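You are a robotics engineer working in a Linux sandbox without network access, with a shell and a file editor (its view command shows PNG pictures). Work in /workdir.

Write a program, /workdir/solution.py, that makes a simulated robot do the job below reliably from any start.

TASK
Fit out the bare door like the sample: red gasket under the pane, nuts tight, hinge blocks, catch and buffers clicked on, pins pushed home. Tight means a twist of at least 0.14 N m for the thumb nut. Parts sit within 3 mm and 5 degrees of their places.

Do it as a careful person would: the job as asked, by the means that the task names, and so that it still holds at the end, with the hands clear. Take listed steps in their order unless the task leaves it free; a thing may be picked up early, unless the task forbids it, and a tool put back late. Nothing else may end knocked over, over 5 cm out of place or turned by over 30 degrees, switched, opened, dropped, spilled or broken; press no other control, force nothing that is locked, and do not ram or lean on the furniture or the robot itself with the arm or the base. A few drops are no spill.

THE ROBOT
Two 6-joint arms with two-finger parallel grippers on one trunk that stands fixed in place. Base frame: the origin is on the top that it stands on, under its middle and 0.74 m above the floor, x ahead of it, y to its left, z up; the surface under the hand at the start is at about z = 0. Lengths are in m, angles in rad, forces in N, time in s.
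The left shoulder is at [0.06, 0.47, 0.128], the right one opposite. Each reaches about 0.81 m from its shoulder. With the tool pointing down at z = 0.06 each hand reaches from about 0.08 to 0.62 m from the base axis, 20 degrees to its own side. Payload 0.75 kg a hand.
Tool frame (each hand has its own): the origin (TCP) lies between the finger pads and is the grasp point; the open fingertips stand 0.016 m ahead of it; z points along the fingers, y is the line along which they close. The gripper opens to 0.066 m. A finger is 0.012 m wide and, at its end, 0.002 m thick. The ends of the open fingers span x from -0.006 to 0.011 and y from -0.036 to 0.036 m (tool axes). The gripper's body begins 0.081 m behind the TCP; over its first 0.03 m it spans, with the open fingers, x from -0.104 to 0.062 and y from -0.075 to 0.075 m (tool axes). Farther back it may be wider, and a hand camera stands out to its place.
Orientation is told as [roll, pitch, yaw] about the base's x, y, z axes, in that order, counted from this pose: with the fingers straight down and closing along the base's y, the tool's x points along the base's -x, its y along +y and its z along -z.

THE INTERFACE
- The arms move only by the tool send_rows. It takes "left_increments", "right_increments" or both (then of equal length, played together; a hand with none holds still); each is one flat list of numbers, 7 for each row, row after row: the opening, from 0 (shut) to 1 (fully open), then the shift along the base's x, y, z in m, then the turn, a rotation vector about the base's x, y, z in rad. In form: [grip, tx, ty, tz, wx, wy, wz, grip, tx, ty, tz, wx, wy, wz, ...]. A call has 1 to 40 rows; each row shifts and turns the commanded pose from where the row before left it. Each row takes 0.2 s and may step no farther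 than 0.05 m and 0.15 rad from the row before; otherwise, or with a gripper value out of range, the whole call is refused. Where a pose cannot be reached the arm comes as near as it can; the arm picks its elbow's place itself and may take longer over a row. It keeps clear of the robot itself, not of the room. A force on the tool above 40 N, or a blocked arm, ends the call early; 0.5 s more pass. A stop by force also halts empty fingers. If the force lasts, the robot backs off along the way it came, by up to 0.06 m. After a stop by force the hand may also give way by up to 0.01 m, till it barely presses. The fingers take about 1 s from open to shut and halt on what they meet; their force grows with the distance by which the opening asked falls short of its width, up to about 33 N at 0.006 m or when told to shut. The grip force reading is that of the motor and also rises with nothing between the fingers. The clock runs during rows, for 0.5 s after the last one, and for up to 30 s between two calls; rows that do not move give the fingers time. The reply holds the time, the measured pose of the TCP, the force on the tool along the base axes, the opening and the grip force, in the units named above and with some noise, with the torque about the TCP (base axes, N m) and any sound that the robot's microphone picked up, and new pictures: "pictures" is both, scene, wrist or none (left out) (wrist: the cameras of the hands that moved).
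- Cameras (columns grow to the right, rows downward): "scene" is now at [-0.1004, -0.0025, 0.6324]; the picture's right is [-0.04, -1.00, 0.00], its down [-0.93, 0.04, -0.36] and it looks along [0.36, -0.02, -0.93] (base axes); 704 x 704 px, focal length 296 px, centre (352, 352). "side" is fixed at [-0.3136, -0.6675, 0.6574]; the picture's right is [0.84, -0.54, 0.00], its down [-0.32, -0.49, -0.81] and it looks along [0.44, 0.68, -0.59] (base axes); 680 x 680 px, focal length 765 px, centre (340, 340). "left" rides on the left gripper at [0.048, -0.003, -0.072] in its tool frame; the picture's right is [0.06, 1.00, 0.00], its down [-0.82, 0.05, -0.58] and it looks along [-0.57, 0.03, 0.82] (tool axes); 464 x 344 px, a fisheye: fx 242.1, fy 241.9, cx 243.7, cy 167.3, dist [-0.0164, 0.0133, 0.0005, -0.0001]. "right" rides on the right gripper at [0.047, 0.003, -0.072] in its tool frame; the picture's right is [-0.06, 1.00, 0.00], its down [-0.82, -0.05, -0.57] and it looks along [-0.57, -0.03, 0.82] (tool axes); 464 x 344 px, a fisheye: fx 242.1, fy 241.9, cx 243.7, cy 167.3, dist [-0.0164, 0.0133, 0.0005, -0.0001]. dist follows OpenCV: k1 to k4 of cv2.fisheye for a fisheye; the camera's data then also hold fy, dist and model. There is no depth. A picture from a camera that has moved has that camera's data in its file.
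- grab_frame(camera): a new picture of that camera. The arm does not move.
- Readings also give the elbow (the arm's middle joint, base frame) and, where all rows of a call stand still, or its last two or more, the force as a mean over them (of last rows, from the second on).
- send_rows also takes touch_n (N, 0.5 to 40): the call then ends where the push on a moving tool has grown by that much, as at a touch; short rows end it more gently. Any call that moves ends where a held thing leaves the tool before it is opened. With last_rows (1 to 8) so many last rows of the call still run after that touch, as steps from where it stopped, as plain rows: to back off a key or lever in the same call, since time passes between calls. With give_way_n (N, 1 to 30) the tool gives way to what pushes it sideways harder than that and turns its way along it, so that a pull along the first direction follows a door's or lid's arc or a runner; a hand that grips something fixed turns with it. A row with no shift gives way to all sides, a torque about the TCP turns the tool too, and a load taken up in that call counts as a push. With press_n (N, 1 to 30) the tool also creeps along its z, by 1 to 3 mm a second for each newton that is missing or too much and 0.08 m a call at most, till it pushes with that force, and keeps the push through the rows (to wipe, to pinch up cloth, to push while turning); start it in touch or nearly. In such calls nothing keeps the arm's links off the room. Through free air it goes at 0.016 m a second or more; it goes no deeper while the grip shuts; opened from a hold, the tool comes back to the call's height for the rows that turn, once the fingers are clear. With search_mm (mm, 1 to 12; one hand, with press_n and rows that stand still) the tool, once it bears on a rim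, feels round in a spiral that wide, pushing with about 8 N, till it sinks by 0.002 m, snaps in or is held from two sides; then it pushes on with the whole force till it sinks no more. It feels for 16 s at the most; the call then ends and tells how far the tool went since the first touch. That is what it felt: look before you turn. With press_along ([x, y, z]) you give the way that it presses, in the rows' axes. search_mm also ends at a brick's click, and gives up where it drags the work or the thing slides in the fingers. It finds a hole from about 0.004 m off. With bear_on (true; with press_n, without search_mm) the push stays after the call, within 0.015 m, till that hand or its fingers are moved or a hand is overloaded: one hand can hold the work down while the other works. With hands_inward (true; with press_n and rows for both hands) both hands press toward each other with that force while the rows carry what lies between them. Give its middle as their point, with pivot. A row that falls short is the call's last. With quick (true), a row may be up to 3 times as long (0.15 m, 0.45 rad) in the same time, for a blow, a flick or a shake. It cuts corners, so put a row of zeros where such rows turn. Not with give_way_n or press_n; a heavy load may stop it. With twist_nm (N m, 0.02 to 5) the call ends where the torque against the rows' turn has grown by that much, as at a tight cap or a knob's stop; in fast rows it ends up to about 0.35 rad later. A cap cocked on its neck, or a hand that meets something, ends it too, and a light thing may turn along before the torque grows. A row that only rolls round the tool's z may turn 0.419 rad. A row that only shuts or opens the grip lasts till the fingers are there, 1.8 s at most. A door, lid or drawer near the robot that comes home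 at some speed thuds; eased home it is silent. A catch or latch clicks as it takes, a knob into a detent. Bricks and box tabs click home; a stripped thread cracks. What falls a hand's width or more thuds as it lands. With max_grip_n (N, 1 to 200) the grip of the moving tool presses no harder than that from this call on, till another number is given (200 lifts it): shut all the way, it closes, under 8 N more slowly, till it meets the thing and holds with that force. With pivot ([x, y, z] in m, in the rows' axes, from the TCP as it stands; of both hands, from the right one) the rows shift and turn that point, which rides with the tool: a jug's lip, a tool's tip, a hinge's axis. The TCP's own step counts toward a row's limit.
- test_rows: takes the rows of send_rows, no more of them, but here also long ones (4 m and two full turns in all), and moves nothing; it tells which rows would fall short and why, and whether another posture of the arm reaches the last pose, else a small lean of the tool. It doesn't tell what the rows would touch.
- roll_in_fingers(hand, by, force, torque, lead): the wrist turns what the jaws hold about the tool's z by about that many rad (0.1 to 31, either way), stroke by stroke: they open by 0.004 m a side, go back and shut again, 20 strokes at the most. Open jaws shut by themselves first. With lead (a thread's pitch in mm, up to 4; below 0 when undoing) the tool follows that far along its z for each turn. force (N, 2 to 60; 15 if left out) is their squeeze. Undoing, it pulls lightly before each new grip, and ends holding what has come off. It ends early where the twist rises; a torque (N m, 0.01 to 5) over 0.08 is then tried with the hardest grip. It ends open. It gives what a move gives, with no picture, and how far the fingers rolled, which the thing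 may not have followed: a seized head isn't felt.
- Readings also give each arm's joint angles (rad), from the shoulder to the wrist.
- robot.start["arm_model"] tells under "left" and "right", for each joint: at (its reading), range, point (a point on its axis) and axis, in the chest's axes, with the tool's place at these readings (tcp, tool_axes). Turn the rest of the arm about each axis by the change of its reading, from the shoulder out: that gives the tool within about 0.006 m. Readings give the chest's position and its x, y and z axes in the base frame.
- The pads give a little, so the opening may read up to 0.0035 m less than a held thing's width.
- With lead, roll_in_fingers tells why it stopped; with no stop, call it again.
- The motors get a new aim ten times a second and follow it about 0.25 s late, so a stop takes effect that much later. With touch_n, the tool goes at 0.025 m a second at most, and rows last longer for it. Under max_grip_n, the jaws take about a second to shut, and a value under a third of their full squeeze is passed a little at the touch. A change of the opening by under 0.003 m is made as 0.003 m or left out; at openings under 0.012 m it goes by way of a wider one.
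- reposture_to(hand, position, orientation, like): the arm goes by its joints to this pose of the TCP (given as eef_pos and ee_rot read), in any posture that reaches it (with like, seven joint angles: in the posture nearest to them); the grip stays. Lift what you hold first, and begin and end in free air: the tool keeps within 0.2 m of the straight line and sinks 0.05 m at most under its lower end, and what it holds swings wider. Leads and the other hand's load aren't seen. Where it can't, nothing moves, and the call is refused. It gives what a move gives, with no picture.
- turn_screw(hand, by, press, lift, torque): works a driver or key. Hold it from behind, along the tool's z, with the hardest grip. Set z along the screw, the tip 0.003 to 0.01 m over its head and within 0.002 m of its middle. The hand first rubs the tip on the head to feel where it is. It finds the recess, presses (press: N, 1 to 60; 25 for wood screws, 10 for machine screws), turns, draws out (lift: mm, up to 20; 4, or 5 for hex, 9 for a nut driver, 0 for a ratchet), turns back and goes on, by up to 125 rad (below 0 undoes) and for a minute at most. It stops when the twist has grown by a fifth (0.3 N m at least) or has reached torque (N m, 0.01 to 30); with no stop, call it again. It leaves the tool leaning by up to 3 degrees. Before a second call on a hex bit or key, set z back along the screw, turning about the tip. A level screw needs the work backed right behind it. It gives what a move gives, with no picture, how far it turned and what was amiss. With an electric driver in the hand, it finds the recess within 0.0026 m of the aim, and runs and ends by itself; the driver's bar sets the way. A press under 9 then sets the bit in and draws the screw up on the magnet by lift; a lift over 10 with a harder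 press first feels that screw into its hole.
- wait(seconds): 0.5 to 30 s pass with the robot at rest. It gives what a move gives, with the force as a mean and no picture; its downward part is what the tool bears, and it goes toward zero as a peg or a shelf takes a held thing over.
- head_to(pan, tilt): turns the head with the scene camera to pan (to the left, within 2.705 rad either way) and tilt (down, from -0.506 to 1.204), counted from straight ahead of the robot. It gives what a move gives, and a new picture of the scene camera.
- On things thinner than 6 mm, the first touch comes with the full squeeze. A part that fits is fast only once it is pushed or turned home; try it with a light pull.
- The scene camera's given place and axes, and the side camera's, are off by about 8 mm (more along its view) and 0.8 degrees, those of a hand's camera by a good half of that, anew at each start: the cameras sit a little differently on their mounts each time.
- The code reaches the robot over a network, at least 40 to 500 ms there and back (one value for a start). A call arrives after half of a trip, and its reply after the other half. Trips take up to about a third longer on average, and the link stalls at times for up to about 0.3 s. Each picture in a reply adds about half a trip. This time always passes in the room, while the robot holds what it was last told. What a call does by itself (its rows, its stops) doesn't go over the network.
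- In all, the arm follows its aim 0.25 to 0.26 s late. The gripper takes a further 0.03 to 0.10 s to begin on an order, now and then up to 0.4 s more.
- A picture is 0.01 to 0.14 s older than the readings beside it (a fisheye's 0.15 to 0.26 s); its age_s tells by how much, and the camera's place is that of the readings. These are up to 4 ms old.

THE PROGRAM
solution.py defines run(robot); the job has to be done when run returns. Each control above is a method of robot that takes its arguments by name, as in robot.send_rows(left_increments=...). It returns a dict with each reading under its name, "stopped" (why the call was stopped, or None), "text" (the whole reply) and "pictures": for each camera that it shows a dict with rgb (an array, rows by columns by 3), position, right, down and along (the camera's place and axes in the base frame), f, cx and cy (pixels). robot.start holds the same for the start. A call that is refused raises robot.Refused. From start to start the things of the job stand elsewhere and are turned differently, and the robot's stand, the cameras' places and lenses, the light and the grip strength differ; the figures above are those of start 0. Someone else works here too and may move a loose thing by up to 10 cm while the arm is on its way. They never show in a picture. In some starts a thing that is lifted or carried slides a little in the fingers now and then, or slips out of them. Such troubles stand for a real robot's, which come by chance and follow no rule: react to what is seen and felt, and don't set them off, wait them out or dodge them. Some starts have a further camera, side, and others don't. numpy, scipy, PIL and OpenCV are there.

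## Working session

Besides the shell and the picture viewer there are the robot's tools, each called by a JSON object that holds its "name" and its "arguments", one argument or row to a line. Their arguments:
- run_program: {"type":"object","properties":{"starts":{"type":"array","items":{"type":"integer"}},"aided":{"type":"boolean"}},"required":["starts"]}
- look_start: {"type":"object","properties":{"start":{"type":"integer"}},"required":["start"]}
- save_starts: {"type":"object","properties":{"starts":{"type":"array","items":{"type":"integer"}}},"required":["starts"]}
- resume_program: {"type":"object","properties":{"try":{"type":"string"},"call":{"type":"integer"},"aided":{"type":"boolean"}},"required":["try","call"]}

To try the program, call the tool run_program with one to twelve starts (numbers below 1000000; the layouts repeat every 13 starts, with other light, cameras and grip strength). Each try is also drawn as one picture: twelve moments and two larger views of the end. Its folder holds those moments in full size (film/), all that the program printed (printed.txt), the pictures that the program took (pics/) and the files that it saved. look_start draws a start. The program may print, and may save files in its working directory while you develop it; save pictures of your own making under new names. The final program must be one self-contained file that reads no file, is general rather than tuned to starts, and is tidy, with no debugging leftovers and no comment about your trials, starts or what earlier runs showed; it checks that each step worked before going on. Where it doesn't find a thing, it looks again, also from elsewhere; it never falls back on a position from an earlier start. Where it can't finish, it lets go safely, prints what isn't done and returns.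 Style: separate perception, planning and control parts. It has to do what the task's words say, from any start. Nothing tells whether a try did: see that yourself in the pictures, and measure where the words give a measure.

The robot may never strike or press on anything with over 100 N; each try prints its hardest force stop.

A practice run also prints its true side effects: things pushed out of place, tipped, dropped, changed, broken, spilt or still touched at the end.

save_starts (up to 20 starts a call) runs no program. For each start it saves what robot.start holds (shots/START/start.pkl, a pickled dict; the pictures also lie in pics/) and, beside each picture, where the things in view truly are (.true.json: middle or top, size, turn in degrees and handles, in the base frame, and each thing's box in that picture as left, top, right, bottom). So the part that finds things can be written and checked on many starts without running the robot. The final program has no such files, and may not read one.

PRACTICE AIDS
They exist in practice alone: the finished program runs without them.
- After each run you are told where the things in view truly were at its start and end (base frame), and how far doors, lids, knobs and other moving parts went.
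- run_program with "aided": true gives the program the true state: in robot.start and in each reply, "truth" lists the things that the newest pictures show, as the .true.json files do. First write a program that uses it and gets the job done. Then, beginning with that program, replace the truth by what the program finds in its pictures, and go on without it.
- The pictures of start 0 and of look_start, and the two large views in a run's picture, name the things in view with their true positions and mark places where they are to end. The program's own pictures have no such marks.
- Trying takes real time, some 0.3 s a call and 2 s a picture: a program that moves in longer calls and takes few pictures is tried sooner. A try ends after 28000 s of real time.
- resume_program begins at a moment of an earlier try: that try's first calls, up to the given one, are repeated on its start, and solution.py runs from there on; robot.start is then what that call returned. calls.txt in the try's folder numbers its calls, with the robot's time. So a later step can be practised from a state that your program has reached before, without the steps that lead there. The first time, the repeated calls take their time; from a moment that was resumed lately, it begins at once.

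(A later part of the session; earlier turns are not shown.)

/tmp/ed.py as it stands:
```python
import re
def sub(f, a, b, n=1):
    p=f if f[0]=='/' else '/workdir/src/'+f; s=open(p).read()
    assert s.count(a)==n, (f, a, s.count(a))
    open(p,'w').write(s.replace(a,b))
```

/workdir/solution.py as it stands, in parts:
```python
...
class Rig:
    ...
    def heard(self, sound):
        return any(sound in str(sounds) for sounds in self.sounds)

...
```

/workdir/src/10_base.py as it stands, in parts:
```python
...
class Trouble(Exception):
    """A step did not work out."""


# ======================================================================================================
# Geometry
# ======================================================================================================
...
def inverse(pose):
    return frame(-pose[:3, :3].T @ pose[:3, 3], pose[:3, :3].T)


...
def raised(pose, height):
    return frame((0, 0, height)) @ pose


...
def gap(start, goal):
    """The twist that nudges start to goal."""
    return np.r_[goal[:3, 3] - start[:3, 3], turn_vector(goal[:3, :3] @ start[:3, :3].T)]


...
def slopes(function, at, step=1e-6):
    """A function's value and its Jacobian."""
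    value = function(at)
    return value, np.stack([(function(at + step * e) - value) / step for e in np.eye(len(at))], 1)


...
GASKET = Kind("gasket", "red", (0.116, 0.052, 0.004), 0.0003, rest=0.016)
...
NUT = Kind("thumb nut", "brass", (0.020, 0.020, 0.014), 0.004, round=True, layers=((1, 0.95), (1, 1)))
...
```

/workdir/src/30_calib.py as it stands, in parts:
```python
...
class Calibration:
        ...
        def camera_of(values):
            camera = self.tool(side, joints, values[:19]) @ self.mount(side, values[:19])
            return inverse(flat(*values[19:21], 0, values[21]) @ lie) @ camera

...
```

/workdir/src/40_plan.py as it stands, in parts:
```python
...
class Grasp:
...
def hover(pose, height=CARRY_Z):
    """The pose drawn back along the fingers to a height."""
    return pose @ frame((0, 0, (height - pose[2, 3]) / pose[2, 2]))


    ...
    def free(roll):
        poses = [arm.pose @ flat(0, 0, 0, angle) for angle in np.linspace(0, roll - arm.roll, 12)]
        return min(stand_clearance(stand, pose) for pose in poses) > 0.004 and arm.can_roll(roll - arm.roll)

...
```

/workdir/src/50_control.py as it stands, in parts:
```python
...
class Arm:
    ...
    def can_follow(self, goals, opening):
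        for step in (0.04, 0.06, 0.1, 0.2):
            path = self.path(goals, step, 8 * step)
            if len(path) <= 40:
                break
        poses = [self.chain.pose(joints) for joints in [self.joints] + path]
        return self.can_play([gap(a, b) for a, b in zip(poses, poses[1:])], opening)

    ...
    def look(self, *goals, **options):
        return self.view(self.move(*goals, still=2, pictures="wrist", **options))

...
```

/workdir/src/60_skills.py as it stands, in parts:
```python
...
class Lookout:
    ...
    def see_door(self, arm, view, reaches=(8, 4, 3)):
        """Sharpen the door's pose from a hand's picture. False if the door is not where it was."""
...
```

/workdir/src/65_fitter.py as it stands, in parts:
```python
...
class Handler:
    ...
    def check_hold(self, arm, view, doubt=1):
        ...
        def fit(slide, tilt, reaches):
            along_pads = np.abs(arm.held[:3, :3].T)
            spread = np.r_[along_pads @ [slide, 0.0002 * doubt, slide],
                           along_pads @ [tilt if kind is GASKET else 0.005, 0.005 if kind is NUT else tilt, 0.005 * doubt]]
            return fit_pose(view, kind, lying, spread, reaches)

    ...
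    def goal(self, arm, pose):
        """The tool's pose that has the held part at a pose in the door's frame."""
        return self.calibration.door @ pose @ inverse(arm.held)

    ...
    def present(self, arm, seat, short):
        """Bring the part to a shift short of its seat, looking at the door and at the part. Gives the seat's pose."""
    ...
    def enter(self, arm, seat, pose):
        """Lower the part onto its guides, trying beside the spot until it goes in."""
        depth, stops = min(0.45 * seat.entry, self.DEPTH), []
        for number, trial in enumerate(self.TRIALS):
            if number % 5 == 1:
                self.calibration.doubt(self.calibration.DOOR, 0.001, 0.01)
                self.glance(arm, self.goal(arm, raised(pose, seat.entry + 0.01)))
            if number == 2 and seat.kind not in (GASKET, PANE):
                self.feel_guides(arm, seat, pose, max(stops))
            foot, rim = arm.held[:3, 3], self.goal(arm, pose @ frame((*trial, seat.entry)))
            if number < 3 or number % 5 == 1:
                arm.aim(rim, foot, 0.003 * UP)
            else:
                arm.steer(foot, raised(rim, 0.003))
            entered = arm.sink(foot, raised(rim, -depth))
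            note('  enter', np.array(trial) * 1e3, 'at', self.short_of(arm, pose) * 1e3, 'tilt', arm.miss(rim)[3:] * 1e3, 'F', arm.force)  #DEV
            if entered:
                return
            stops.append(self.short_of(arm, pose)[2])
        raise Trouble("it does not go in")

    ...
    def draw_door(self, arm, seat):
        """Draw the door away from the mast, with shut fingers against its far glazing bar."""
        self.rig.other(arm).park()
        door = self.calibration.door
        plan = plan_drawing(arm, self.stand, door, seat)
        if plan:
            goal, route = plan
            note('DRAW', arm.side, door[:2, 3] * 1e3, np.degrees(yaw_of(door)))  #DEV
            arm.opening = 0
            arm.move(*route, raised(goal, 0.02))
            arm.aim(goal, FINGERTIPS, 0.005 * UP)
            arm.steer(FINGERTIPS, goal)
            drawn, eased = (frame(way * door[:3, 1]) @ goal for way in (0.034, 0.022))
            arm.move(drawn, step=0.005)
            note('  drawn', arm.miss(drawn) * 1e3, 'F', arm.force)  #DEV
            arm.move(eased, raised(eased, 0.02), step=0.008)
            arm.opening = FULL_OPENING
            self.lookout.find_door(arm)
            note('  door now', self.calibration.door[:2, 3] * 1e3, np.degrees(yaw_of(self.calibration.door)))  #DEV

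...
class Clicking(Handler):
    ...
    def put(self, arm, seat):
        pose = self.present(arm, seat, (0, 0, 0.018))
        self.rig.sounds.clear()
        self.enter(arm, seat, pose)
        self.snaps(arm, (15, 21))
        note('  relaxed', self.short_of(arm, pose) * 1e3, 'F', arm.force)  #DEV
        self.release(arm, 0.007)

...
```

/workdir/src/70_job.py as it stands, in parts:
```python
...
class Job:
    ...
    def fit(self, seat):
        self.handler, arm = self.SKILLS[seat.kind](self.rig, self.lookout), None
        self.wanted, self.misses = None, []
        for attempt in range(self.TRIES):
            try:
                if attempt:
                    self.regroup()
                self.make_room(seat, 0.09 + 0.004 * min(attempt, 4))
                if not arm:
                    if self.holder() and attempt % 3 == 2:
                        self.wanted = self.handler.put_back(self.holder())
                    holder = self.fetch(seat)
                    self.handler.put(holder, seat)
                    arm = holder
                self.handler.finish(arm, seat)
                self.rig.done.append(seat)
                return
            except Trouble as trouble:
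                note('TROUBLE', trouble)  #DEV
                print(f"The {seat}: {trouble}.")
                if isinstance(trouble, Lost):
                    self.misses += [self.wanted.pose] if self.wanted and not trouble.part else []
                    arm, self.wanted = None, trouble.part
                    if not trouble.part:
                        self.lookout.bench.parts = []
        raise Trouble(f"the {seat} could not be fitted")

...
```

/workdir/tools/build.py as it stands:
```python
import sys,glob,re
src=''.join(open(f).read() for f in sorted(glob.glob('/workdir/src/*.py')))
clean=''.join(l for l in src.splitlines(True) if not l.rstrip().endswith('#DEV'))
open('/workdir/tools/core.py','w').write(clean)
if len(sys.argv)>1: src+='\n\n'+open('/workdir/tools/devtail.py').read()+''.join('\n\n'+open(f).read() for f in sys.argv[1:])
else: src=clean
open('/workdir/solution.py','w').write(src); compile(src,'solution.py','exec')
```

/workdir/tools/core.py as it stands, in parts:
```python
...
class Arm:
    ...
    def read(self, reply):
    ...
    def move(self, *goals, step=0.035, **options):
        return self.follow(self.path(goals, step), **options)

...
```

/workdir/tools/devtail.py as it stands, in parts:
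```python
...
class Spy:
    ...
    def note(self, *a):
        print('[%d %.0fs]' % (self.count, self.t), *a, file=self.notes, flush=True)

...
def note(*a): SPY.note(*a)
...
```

```bash
cd /workdir; cat runs/035_start140/notes.txt | cut -c1-520
```

```text
[2 5s]       right hand would fall short: row 2, 3, 4 (row 2: the arm would meet the robot's body; short by 0.02 m and 0.0 rad; no clear posture reaches the last pose from here) [ 2.0 -0.6  2.9 -0.0  0.9 -0.0]
[12 5s] 0.106 0    B02   B027    B01   B019    B01   B015   B015    B01   B019   B009   B026
[13 5s]       right hand would fall short: row 3, 4 (row 3: the arm would meet the robot's body; short by 0.023 m and 0.0 rad; no clear posture reaches the last pose from here) [ 2.0 -0.3  2.7 -0.0  1.0 -0.0]
[23 5s] 0.106 0.3   B023   B005   B018   B006    B01   B012   B012   B009   B016   B016   B004
[24 5s]       right hand would fall short: row 2, 3, 4, 5 (row 2: the arm would meet the robot's body; short by 0.023 m and 0.07 rad; no clear posture reaches the last pose from here) [ 2.0 -1.1  3.0  0.0  0.9 -0.0]
[34 5s] 0.106 -0.3   B023   B009   B006   B007    B01   B031   B002    B01   B008   B005   B009
[35 5s]       right hand would fall short: row 4 (row 4: the arm would meet the robot's body; short by 0.029 m and 0.0 rad; no clear posture reaches the last pose from here) [ 2.0 -0.1  2.6 -0.0  1.2 -0.0]
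[45 5s] 0.106 0.55   B029   B014    B04   B014   B015   B007   B005   B012   B012   B039   B011
[46 5s]       right hand would fall short: row 1, 2, 3, 4, 5 (row 1: the arm would meet the robot's body; short by 0.013 m and 0.017 rad; no clear posture reaches the last pose from here) [ 2.0 -1.7  3.1 -0.0  1.1  0.0]
[56 5s] 0.106 -0.55   B013   B008   B022   B006   B027   B038   B004    B03   B007   B022   B008
[57 5s]       right hand would fall short: row 2, 3, 4 (row 2: the arm would meet the robot's body; short by 0.005 m and 0.0 rad; no clear posture reaches the last pose from here; it does with the tool turned by [-0.471, -0.209, 0.0] rad about the base axes) [ 2.0 -0.6  2.8 -0.0  0.9 -0.0]
[67 5s] 0.12 0   B005   B014   B019   B008   B011   B011   B011   B011   B008   B018   B013
[78 5s] 0.12 0.3     ok   B007   B006   B005   B008   B014   B014   B007   B005   B005   B032
[79 5s]       right hand would fall short: row 2, 3, 4 (row 2: the arm would meet the robot's body; short by 0.03 m and 0.122 rad; no clear posture reaches the last pose from here) [ 2.0 -0.9  3.0  0.0  0.8 -0.0]
[89 5s] 0.12 -0.3    B03   B011   B014   B008   B005   B029   B036   B006   B009   B014   B011
[100 5s] 0.12 0.55     ok   B018   B012   B013   B003   B016   B015   B017   B011   B011   B014
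[101 5s]       right hand would fall short: row 2, 3, 4, 5 (row 2: the arm would meet the robot's body; short by 0.032 m and 0.157 rad; no clear posture reaches the last pose from here) [ 2.0 -1.5  3.1  0.0  0.9 -0.0]
[111 5s] 0.12 -0.55   B032    B03    B01   B009   B037   B003   B008   B005    B01    B01   B029
[112 5s]       right hand would fall short: row 4 (row 4: the arm would meet the robot's body; short by 0.027 m and 0.0 rad; no clear posture reaches the last pose from here; it does with the tool turned by [-0.087, -0.244, 0.0] rad about the base axes) [ 2.0 -0.5  2.8 -0.0  0.8 -0.0]
[122 5s] 0.135 0   B027   B034   B008   B007   B007   B027    B03   B007   B007   B008   B032
[133 5s] 0.135 0.3     ok   B004   B014   B005   B007    B01    B01   B007   B004   B013     ok
[134 5s]       right hand would fall short: row 2, 3, 4 (row 2: the arm would meet the robot's body; short by 0.015 m and 0.07 rad; no clear posture reaches the last pose from here; it does with the tool turned by [-0.489, -0.209, 0.0] rad about the base axes) [ 2.0 -0.8  3.0  0.0  0.7 -0.0]
[144 5s] 0.135 -0.3   B015   B019   B018   B003    B01     ok     ok   B014   B003   B018   B019
[155 5s] 0.135 0.55     ok     ok   B026    B03   B005   B004   B003   B004   B024   B012     ok
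[156 5s]       right hand would fall short: row 2, 3, 4 (row 2: the arm would meet the robot's body; short by 0.037 m and 0.279 rad; no clear posture reaches the last pose from here) [ 2.0 -1.2  3.1  0.0  0.7 -0.0]
[166 5s] 0.135 -0.55   B037   B015   B013   B024   B011     ok     ok   B025   B026   B013   B015
[166 5s] END
```

```bash
cd /workdir; cat > /tmp/e1.py <<'EOF'
exec(open('/tmp/ed.py').read())
sub('65_fitter.py','''(0.034, 0.022))
            arm.move(drawn, step=0.005)
''','''(0.03, 0.012))
            for _ in range(2):      # the soft arm gets only part of the way at first
                arm.move(drawn, step=0.005)
''')
EOF
python3 /tmp/e1.py; grep -H "has left the hand\|SLID" runs/0{16,17,18,19,20,21,26,28,30,33}_*/notes.txt | grep -v SLID | cut -c1-140; ls -d runs/0{16,17,18,19,20,21,26,28,30,33}_* | wc -l; grep -c SLID runs/0{26,28,30,33}_*/notes.txt | grep -v ":0"
```

```text
runs/017_start46/notes.txt:[83 151s] TROUBLE the gasket has left the hand
runs/017_start48/notes.txt:[120 206s] TROUBLE the glazing bar has left the hand
runs/017_start50/notes.txt:[55 128s] TROUBLE the gasket has left the hand
runs/018_start43/notes.txt:[58 133s] TROUBLE the gasket has left the hand
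runs/018_start43/notes.txt:[80 182s] TROUBLE the gasket has left the hand
runs/018_start43/notes.txt:[102 229s] TROUBLE the gasket has left the hand
runs/018_start47/notes.txt:[70 132s] TROUBLE the pane has left the hand
runs/018_start53/notes.txt:[54 111s] TROUBLE the gasket has left the hand
runs/019_start47/notes.txt:[54 109s] TROUBLE the gasket has left the hand
runs/019_start57/notes.txt:[70 144s] TROUBLE the pane has left the hand
runs/020_start39/notes.txt:[56 112s] TROUBLE the gasket has left the hand
runs/020_start39/notes.txt:[90 163s] TROUBLE the pane has left the hand
runs/020_start39/notes.txt:[142 246s] TROUBLE the glazing bar has left the hand
runs/020_start39/notes.txt:[181 301s] TROUBLE the glazing bar has left the hand
runs/020_start40/notes.txt:[56 110s] TROUBLE the gasket has left the hand
runs/020_start40/notes.txt:[90 154s] TROUBLE the pane has left the hand
runs/020_start40/notes.txt:[101 168s] TROUBLE the pane has left the hand
runs/020_start40/notes.txt:[136 211s] TROUBLE the glazing bar has left the hand
runs/020_start40/notes.txt:[172 253s] TROUBLE the glazing bar has left the hand
runs/020_start41/notes.txt:[57 108s] TROUBLE the gasket has left the hand
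runs/020_start41/notes.txt:[91 152s] TROUBLE the pane has left the hand
runs/020_start41/notes.txt:[123 193s] TROUBLE the glazing bar has left the hand
runs/020_start41/notes.txt:[163 242s] TROUBLE the glazing bar has left the hand
runs/020_start41/notes.txt:[186 282s] TROUBLE the glazing bar has left the hand
runs/020_start42/notes.txt:[57 112s] TROUBLE the gasket has left the hand
runs/020_start42/notes.txt:[94 164s] TROUBLE the pane has left the hand
runs/020_start42/notes.txt:[155 258s] TROUBLE the glazing bar has left the hand
runs/020_start42/notes.txt:[189 304s] TROUBLE the glazing bar has left the hand
runs/020_start43/notes.txt:[56 128s] TROUBLE the gasket has left the hand
runs/020_start43/notes.txt:[93 186s] TROUBLE the pane has left the hand
runs/020_start43/notes.txt:[128 243s] TROUBLE the glazing bar has left the hand
runs/020_start43/notes.txt:[179 313s] TROUBLE the glazing bar has left the hand
runs/020_start44/notes.txt:[56 115s] TROUBLE the gasket has left the hand
runs/020_start44/notes.txt:[93 167s] TROUBLE the pane has left the hand
runs/020_start44/notes.txt:[177 302s] TROUBLE the glazing bar has left the hand
runs/020_start44/notes.txt:[210 350s] TROUBLE the glazing bar has left the hand
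runs/020_start45/notes.txt:[57 111s] TROUBLE the gasket has left the hand
runs/020_start45/notes.txt:[91 156s] TROUBLE the pane has left the hand
runs/020_start45/notes.txt:[130 200s] TROUBLE the glazing bar has left the hand
runs/020_start45/notes.txt:[192 279s] TROUBLE the glazing bar has left the hand
runs/020_start46/notes.txt:[51 106s] TROUBLE the gasket has left the hand
runs/020_start46/notes.txt:[67 124s] TROUBLE the gasket has left the hand
runs/020_start46/notes.txt:[101 166s] TROUBLE the pane has left the hand
runs/020_start46/notes.txt:[135 206s] TROUBLE the glazing bar has left the hand
runs/020_start46/notes.txt:[171 248s] TROUBLE the glazing bar has left the hand
runs/020_start47/notes.txt:[55 108s] TROUBLE the gasket has left the hand
runs/020_start47/notes.txt:[89 149s] TROUBLE the pane has left the hand
runs/020_start47/notes.txt:[125 190s] TROUBLE the glazing bar has left the hand
runs/020_start47/notes.txt:[160 243s] TROUBLE the glazing bar has left the hand
runs/020_start47/notes.txt:[168 252s] TROUBLE the glazing bar has left the hand
runs/020_start48/notes.txt:[57 118s] TROUBLE the gasket has left the hand
runs/020_start48/notes.txt:[93 168s] TROUBLE the pane has left the hand
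runs/026_start100/notes.txt:[121 264s] TROUBLE the glazing bar has left the hand
runs/026_start104/notes.txt:[87 163s] TROUBLE the glazing bar has left the hand
runs/026_start107/notes.txt:[71 162s] TROUBLE the pane has left the hand
runs/028_start122/notes.txt:[235 436s] TROUBLE the thumb nut has left the hand
runs/030_start132/notes.txt:[622 1440s] TROUBLE the buffer has left the hand
runs/033_start141/notes.txt:[53 114s] TROUBLE the gasket has left the hand
runs/033_start146/notes.txt:[110 206s] TROUBLE the glazing bar has left the hand
114
runs/026_start100/notes.txt:1
runs/026_start105/notes.txt:1
runs/026_start107/notes.txt:3
runs/026_start110/notes.txt:1
runs/026_start111/notes.txt:1
runs/028_start112/notes.txt:2
runs/028_start113/notes.txt:3
runs/028_start118/notes.txt:1
runs/028_start120/notes.txt:2
runs/028_start121/notes.txt:1
runs/030_start124/notes.txt:1
runs/030_start126/notes.txt:3
runs/030_start131/notes.txt:1
runs/030_start132/notes.txt:6
runs/030_start134/notes.txt:1
runs/033_start136/notes.txt:1
runs/033_start138/notes.txt:1
runs/033_start139/notes.txt:1
runs/033_start140/notes.txt:2
runs/033_start141/notes.txt:1
runs/033_start144/notes.txt:1
```

```bash
cd /workdir; cat > /tmp/e1.py <<'EOF'
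exec(open('/tmp/ed.py').read())
sub('65_fitter.py','''            if entered:
                return
''','''            if entered or self.rig.heard("snap"):
                return
''')
sub('65_fitter.py','''        pose = self.present(arm, seat, (0, 0, 0.018))
        self.rig.sounds.clear()
''','''        pose = self.present(arm, seat, (0, 0, 0.018))
''')
sub('65_fitter.py','''        depth, stops = min(0.45 * seat.entry, self.DEPTH), []
''','''        depth, stops = min(0.45 * seat.entry, self.DEPTH), []
        self.rig.sounds.clear()
''')
EOF
python3 /tmp/e1.py; python3 tools/build.py; ./py tools/lint.py; cat tools/lint.py; awk 'length>120 {print FILENAME": "FNR": "length": "$0}' solution.py
```

```text
unused: ['run']
long lines: [323, 636, 1055, 1297, 1497, 1701]
"""Undefined names and unknown attributes, roughly."""
import ast,sys,builtins,symtable
src=open('/workdir/solution.py').read(); tree=ast.parse(src)
top=symtable.symtable(src,'s','exec'); G={s.get_name() for s in top.get_symbols() if s.is_assigned() or s.is_imported() or s.is_namespace()}|set(dir(builtins))
def walk(t):
    for s in t.get_symbols():
        if s.is_global() and s.is_referenced() and s.get_name() not in G: print('undefined',s.get_name(),'in',t.get_name())
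    for c in t.get_children(): walk(c)
walk(top)
defs=set()
for n in ast.walk(tree):
    if isinstance(n,(ast.FunctionDef,ast.ClassDef)): defs.add(n.name)
    if isinstance(n,ast.Attribute) and isinstance(n.ctx,ast.Store): defs.add(n.attr)
    if isinstance(n,ast.Name) and isinstance(n.ctx,ast.Store): defs.add(n.id)
own={'self','arm','helper','taker','fitter','rig','lookout','calibration','seat','kind','grasp','part','view','job','bench','chain'}
for n in ast.walk(tree):
    if isinstance(n,ast.Attribute):
        b=n.value.id if isinstance(n.value,ast.Name) else n.value.attr if isinstance(n.value,ast.Attribute) else None
        if b in own and n.attr not in defs: print('attribute?',b,n.attr,n.lineno)
used={n.id for n in ast.walk(tree) if isinstance(n,ast.Name) and isinstance(n.ctx,ast.Load)}|{n.attr for n in ast.walk(tree) if isinstance(n,ast.Attribute) and isinstance(n.ctx,ast.Load)}
print('unused:',sorted(d for d in defs if d not in used and not d.startswith('_')))
print('long lines:',[i+1 for i,l in enumerate(src.split('\n')) if len(l)>120 and not l.endswith('#DEV')][:30])
solution.py: 323: 122:         """This view with an arm's foot blanked out. Round a bright part that stands up at its edge, it passes for mat."""
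solution.py: 636: 122:         error, rates = slopes(lambda values: gap(seen, camera @ inverse(camera_of(values)))[[0, 1, 5]], self.state[slots])
solution.py: 1055: 121:     return [next((roll for roll in np.linspace(end, arm.roll, 5)[:-1] if free(roll)), arm.roll) for end in (-2.85, 2.85)]
solution.py: 1297: 121:         """The turns of the fine joints that shift a point of the tool and turn it about the upright; the lean caused."""
solution.py: 1497: 124:         if arm.can_follow([hover(goal()), goal()], 0) and self.see_door(arm, arm.look(hover(goal()), raised(goal(), 0.03))):
solution.py: 1701: 123:                            along_pads @ [tilt if kind is GASKET else 0.005, 0.005 if kind is NUT else tilt, 0.005 * doubt]]
```

```bash
cd /workdir; cat > /tmp/e1.py <<'EOF'
exec(open('/tmp/ed.py').read())
sub('20_view.py','''Round a bright part that stands up at its edge, it passes for mat.''','''Round a bright part at its edge, it passes for mat.''')
sub('30_calib.py','''slopes(lambda values: gap(seen, camera @ inverse(camera_of(values)))[[0, 1, 5]], self.state[slots])''','''slopes(lambda at: gap(seen, camera @ inverse(camera_of(at)))[[0, 1, 5]], self.state[slots])''')
sub('40_plan.py','''    return [next((roll for roll in np.linspace(end, arm.roll, 5)[:-1] if free(roll)), arm.roll) for end in (-2.85, 2.85)]''',
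'''    return [next(filter(free, np.linspace(end, arm.roll, 5)[:-1]), arm.roll) for end in (-2.85, 2.85)]''')
sub('50_control.py','''"""The turns of the fine joints that shift a point of the tool and turn it about the upright; the lean caused."""''','''"""The fine joints' turns that shift a point of the tool and turn it about the upright; the lean caused."""''')
sub('60_skills.py','''        if arm.can_follow([hover(goal()), goal()], 0) and self.see_door(arm, arm.look(hover(goal()), raised(goal(), 0.03))):
''','''        above = hover(goal())
        if arm.can_follow([above, goal()], 0) and self.see_door(arm, arm.look(above, raised(goal(), 0.03))):
''')
sub('65_fitter.py','''            spread = np.r_[along_pads @ [slide, 0.0002 * doubt, slide],
                           along_pads @ [tilt if kind is GASKET else 0.005, 0.005 if kind is NUT else tilt, 0.005 * doubt]]
''','''            tilts = [tilt if kind is GASKET else 0.005, 0.005 if kind is NUT else tilt, 0.005 * doubt]
            spread = np.r_[along_pads @ [slide, 0.0002 * doubt, slide], along_pads @ tilts]
''')
sub('70_job.py','''            except Trouble as trouble:
                note('TROUBLE', trouble)  #DEV
''','''            except FAULTS as trouble:
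                note('TROUBLE', trouble, '' if isinstance(trouble, Trouble) else traceback.format_exc())  #DEV
''')
sub('70_job.py','''        except Trouble as trouble:
            print(f"Stopped''','''        except FAULTS as trouble:
            print(f"Stopped''')
sub('10_base.py','''    """A step did not work out."""
''','''    """A step did not work out."""


FAULTS = (Trouble, ValueError, IndexError)      # the last two come of a picture that is too poor to be fitted
''')
EOF
python3 /tmp/e1.py; python3 tools/build.py; ./py tools/lint.py; python3 tools/build.py exp/j3.py; cp -r src old/src_036
```

```text
unused: ['run']
long lines: []
```

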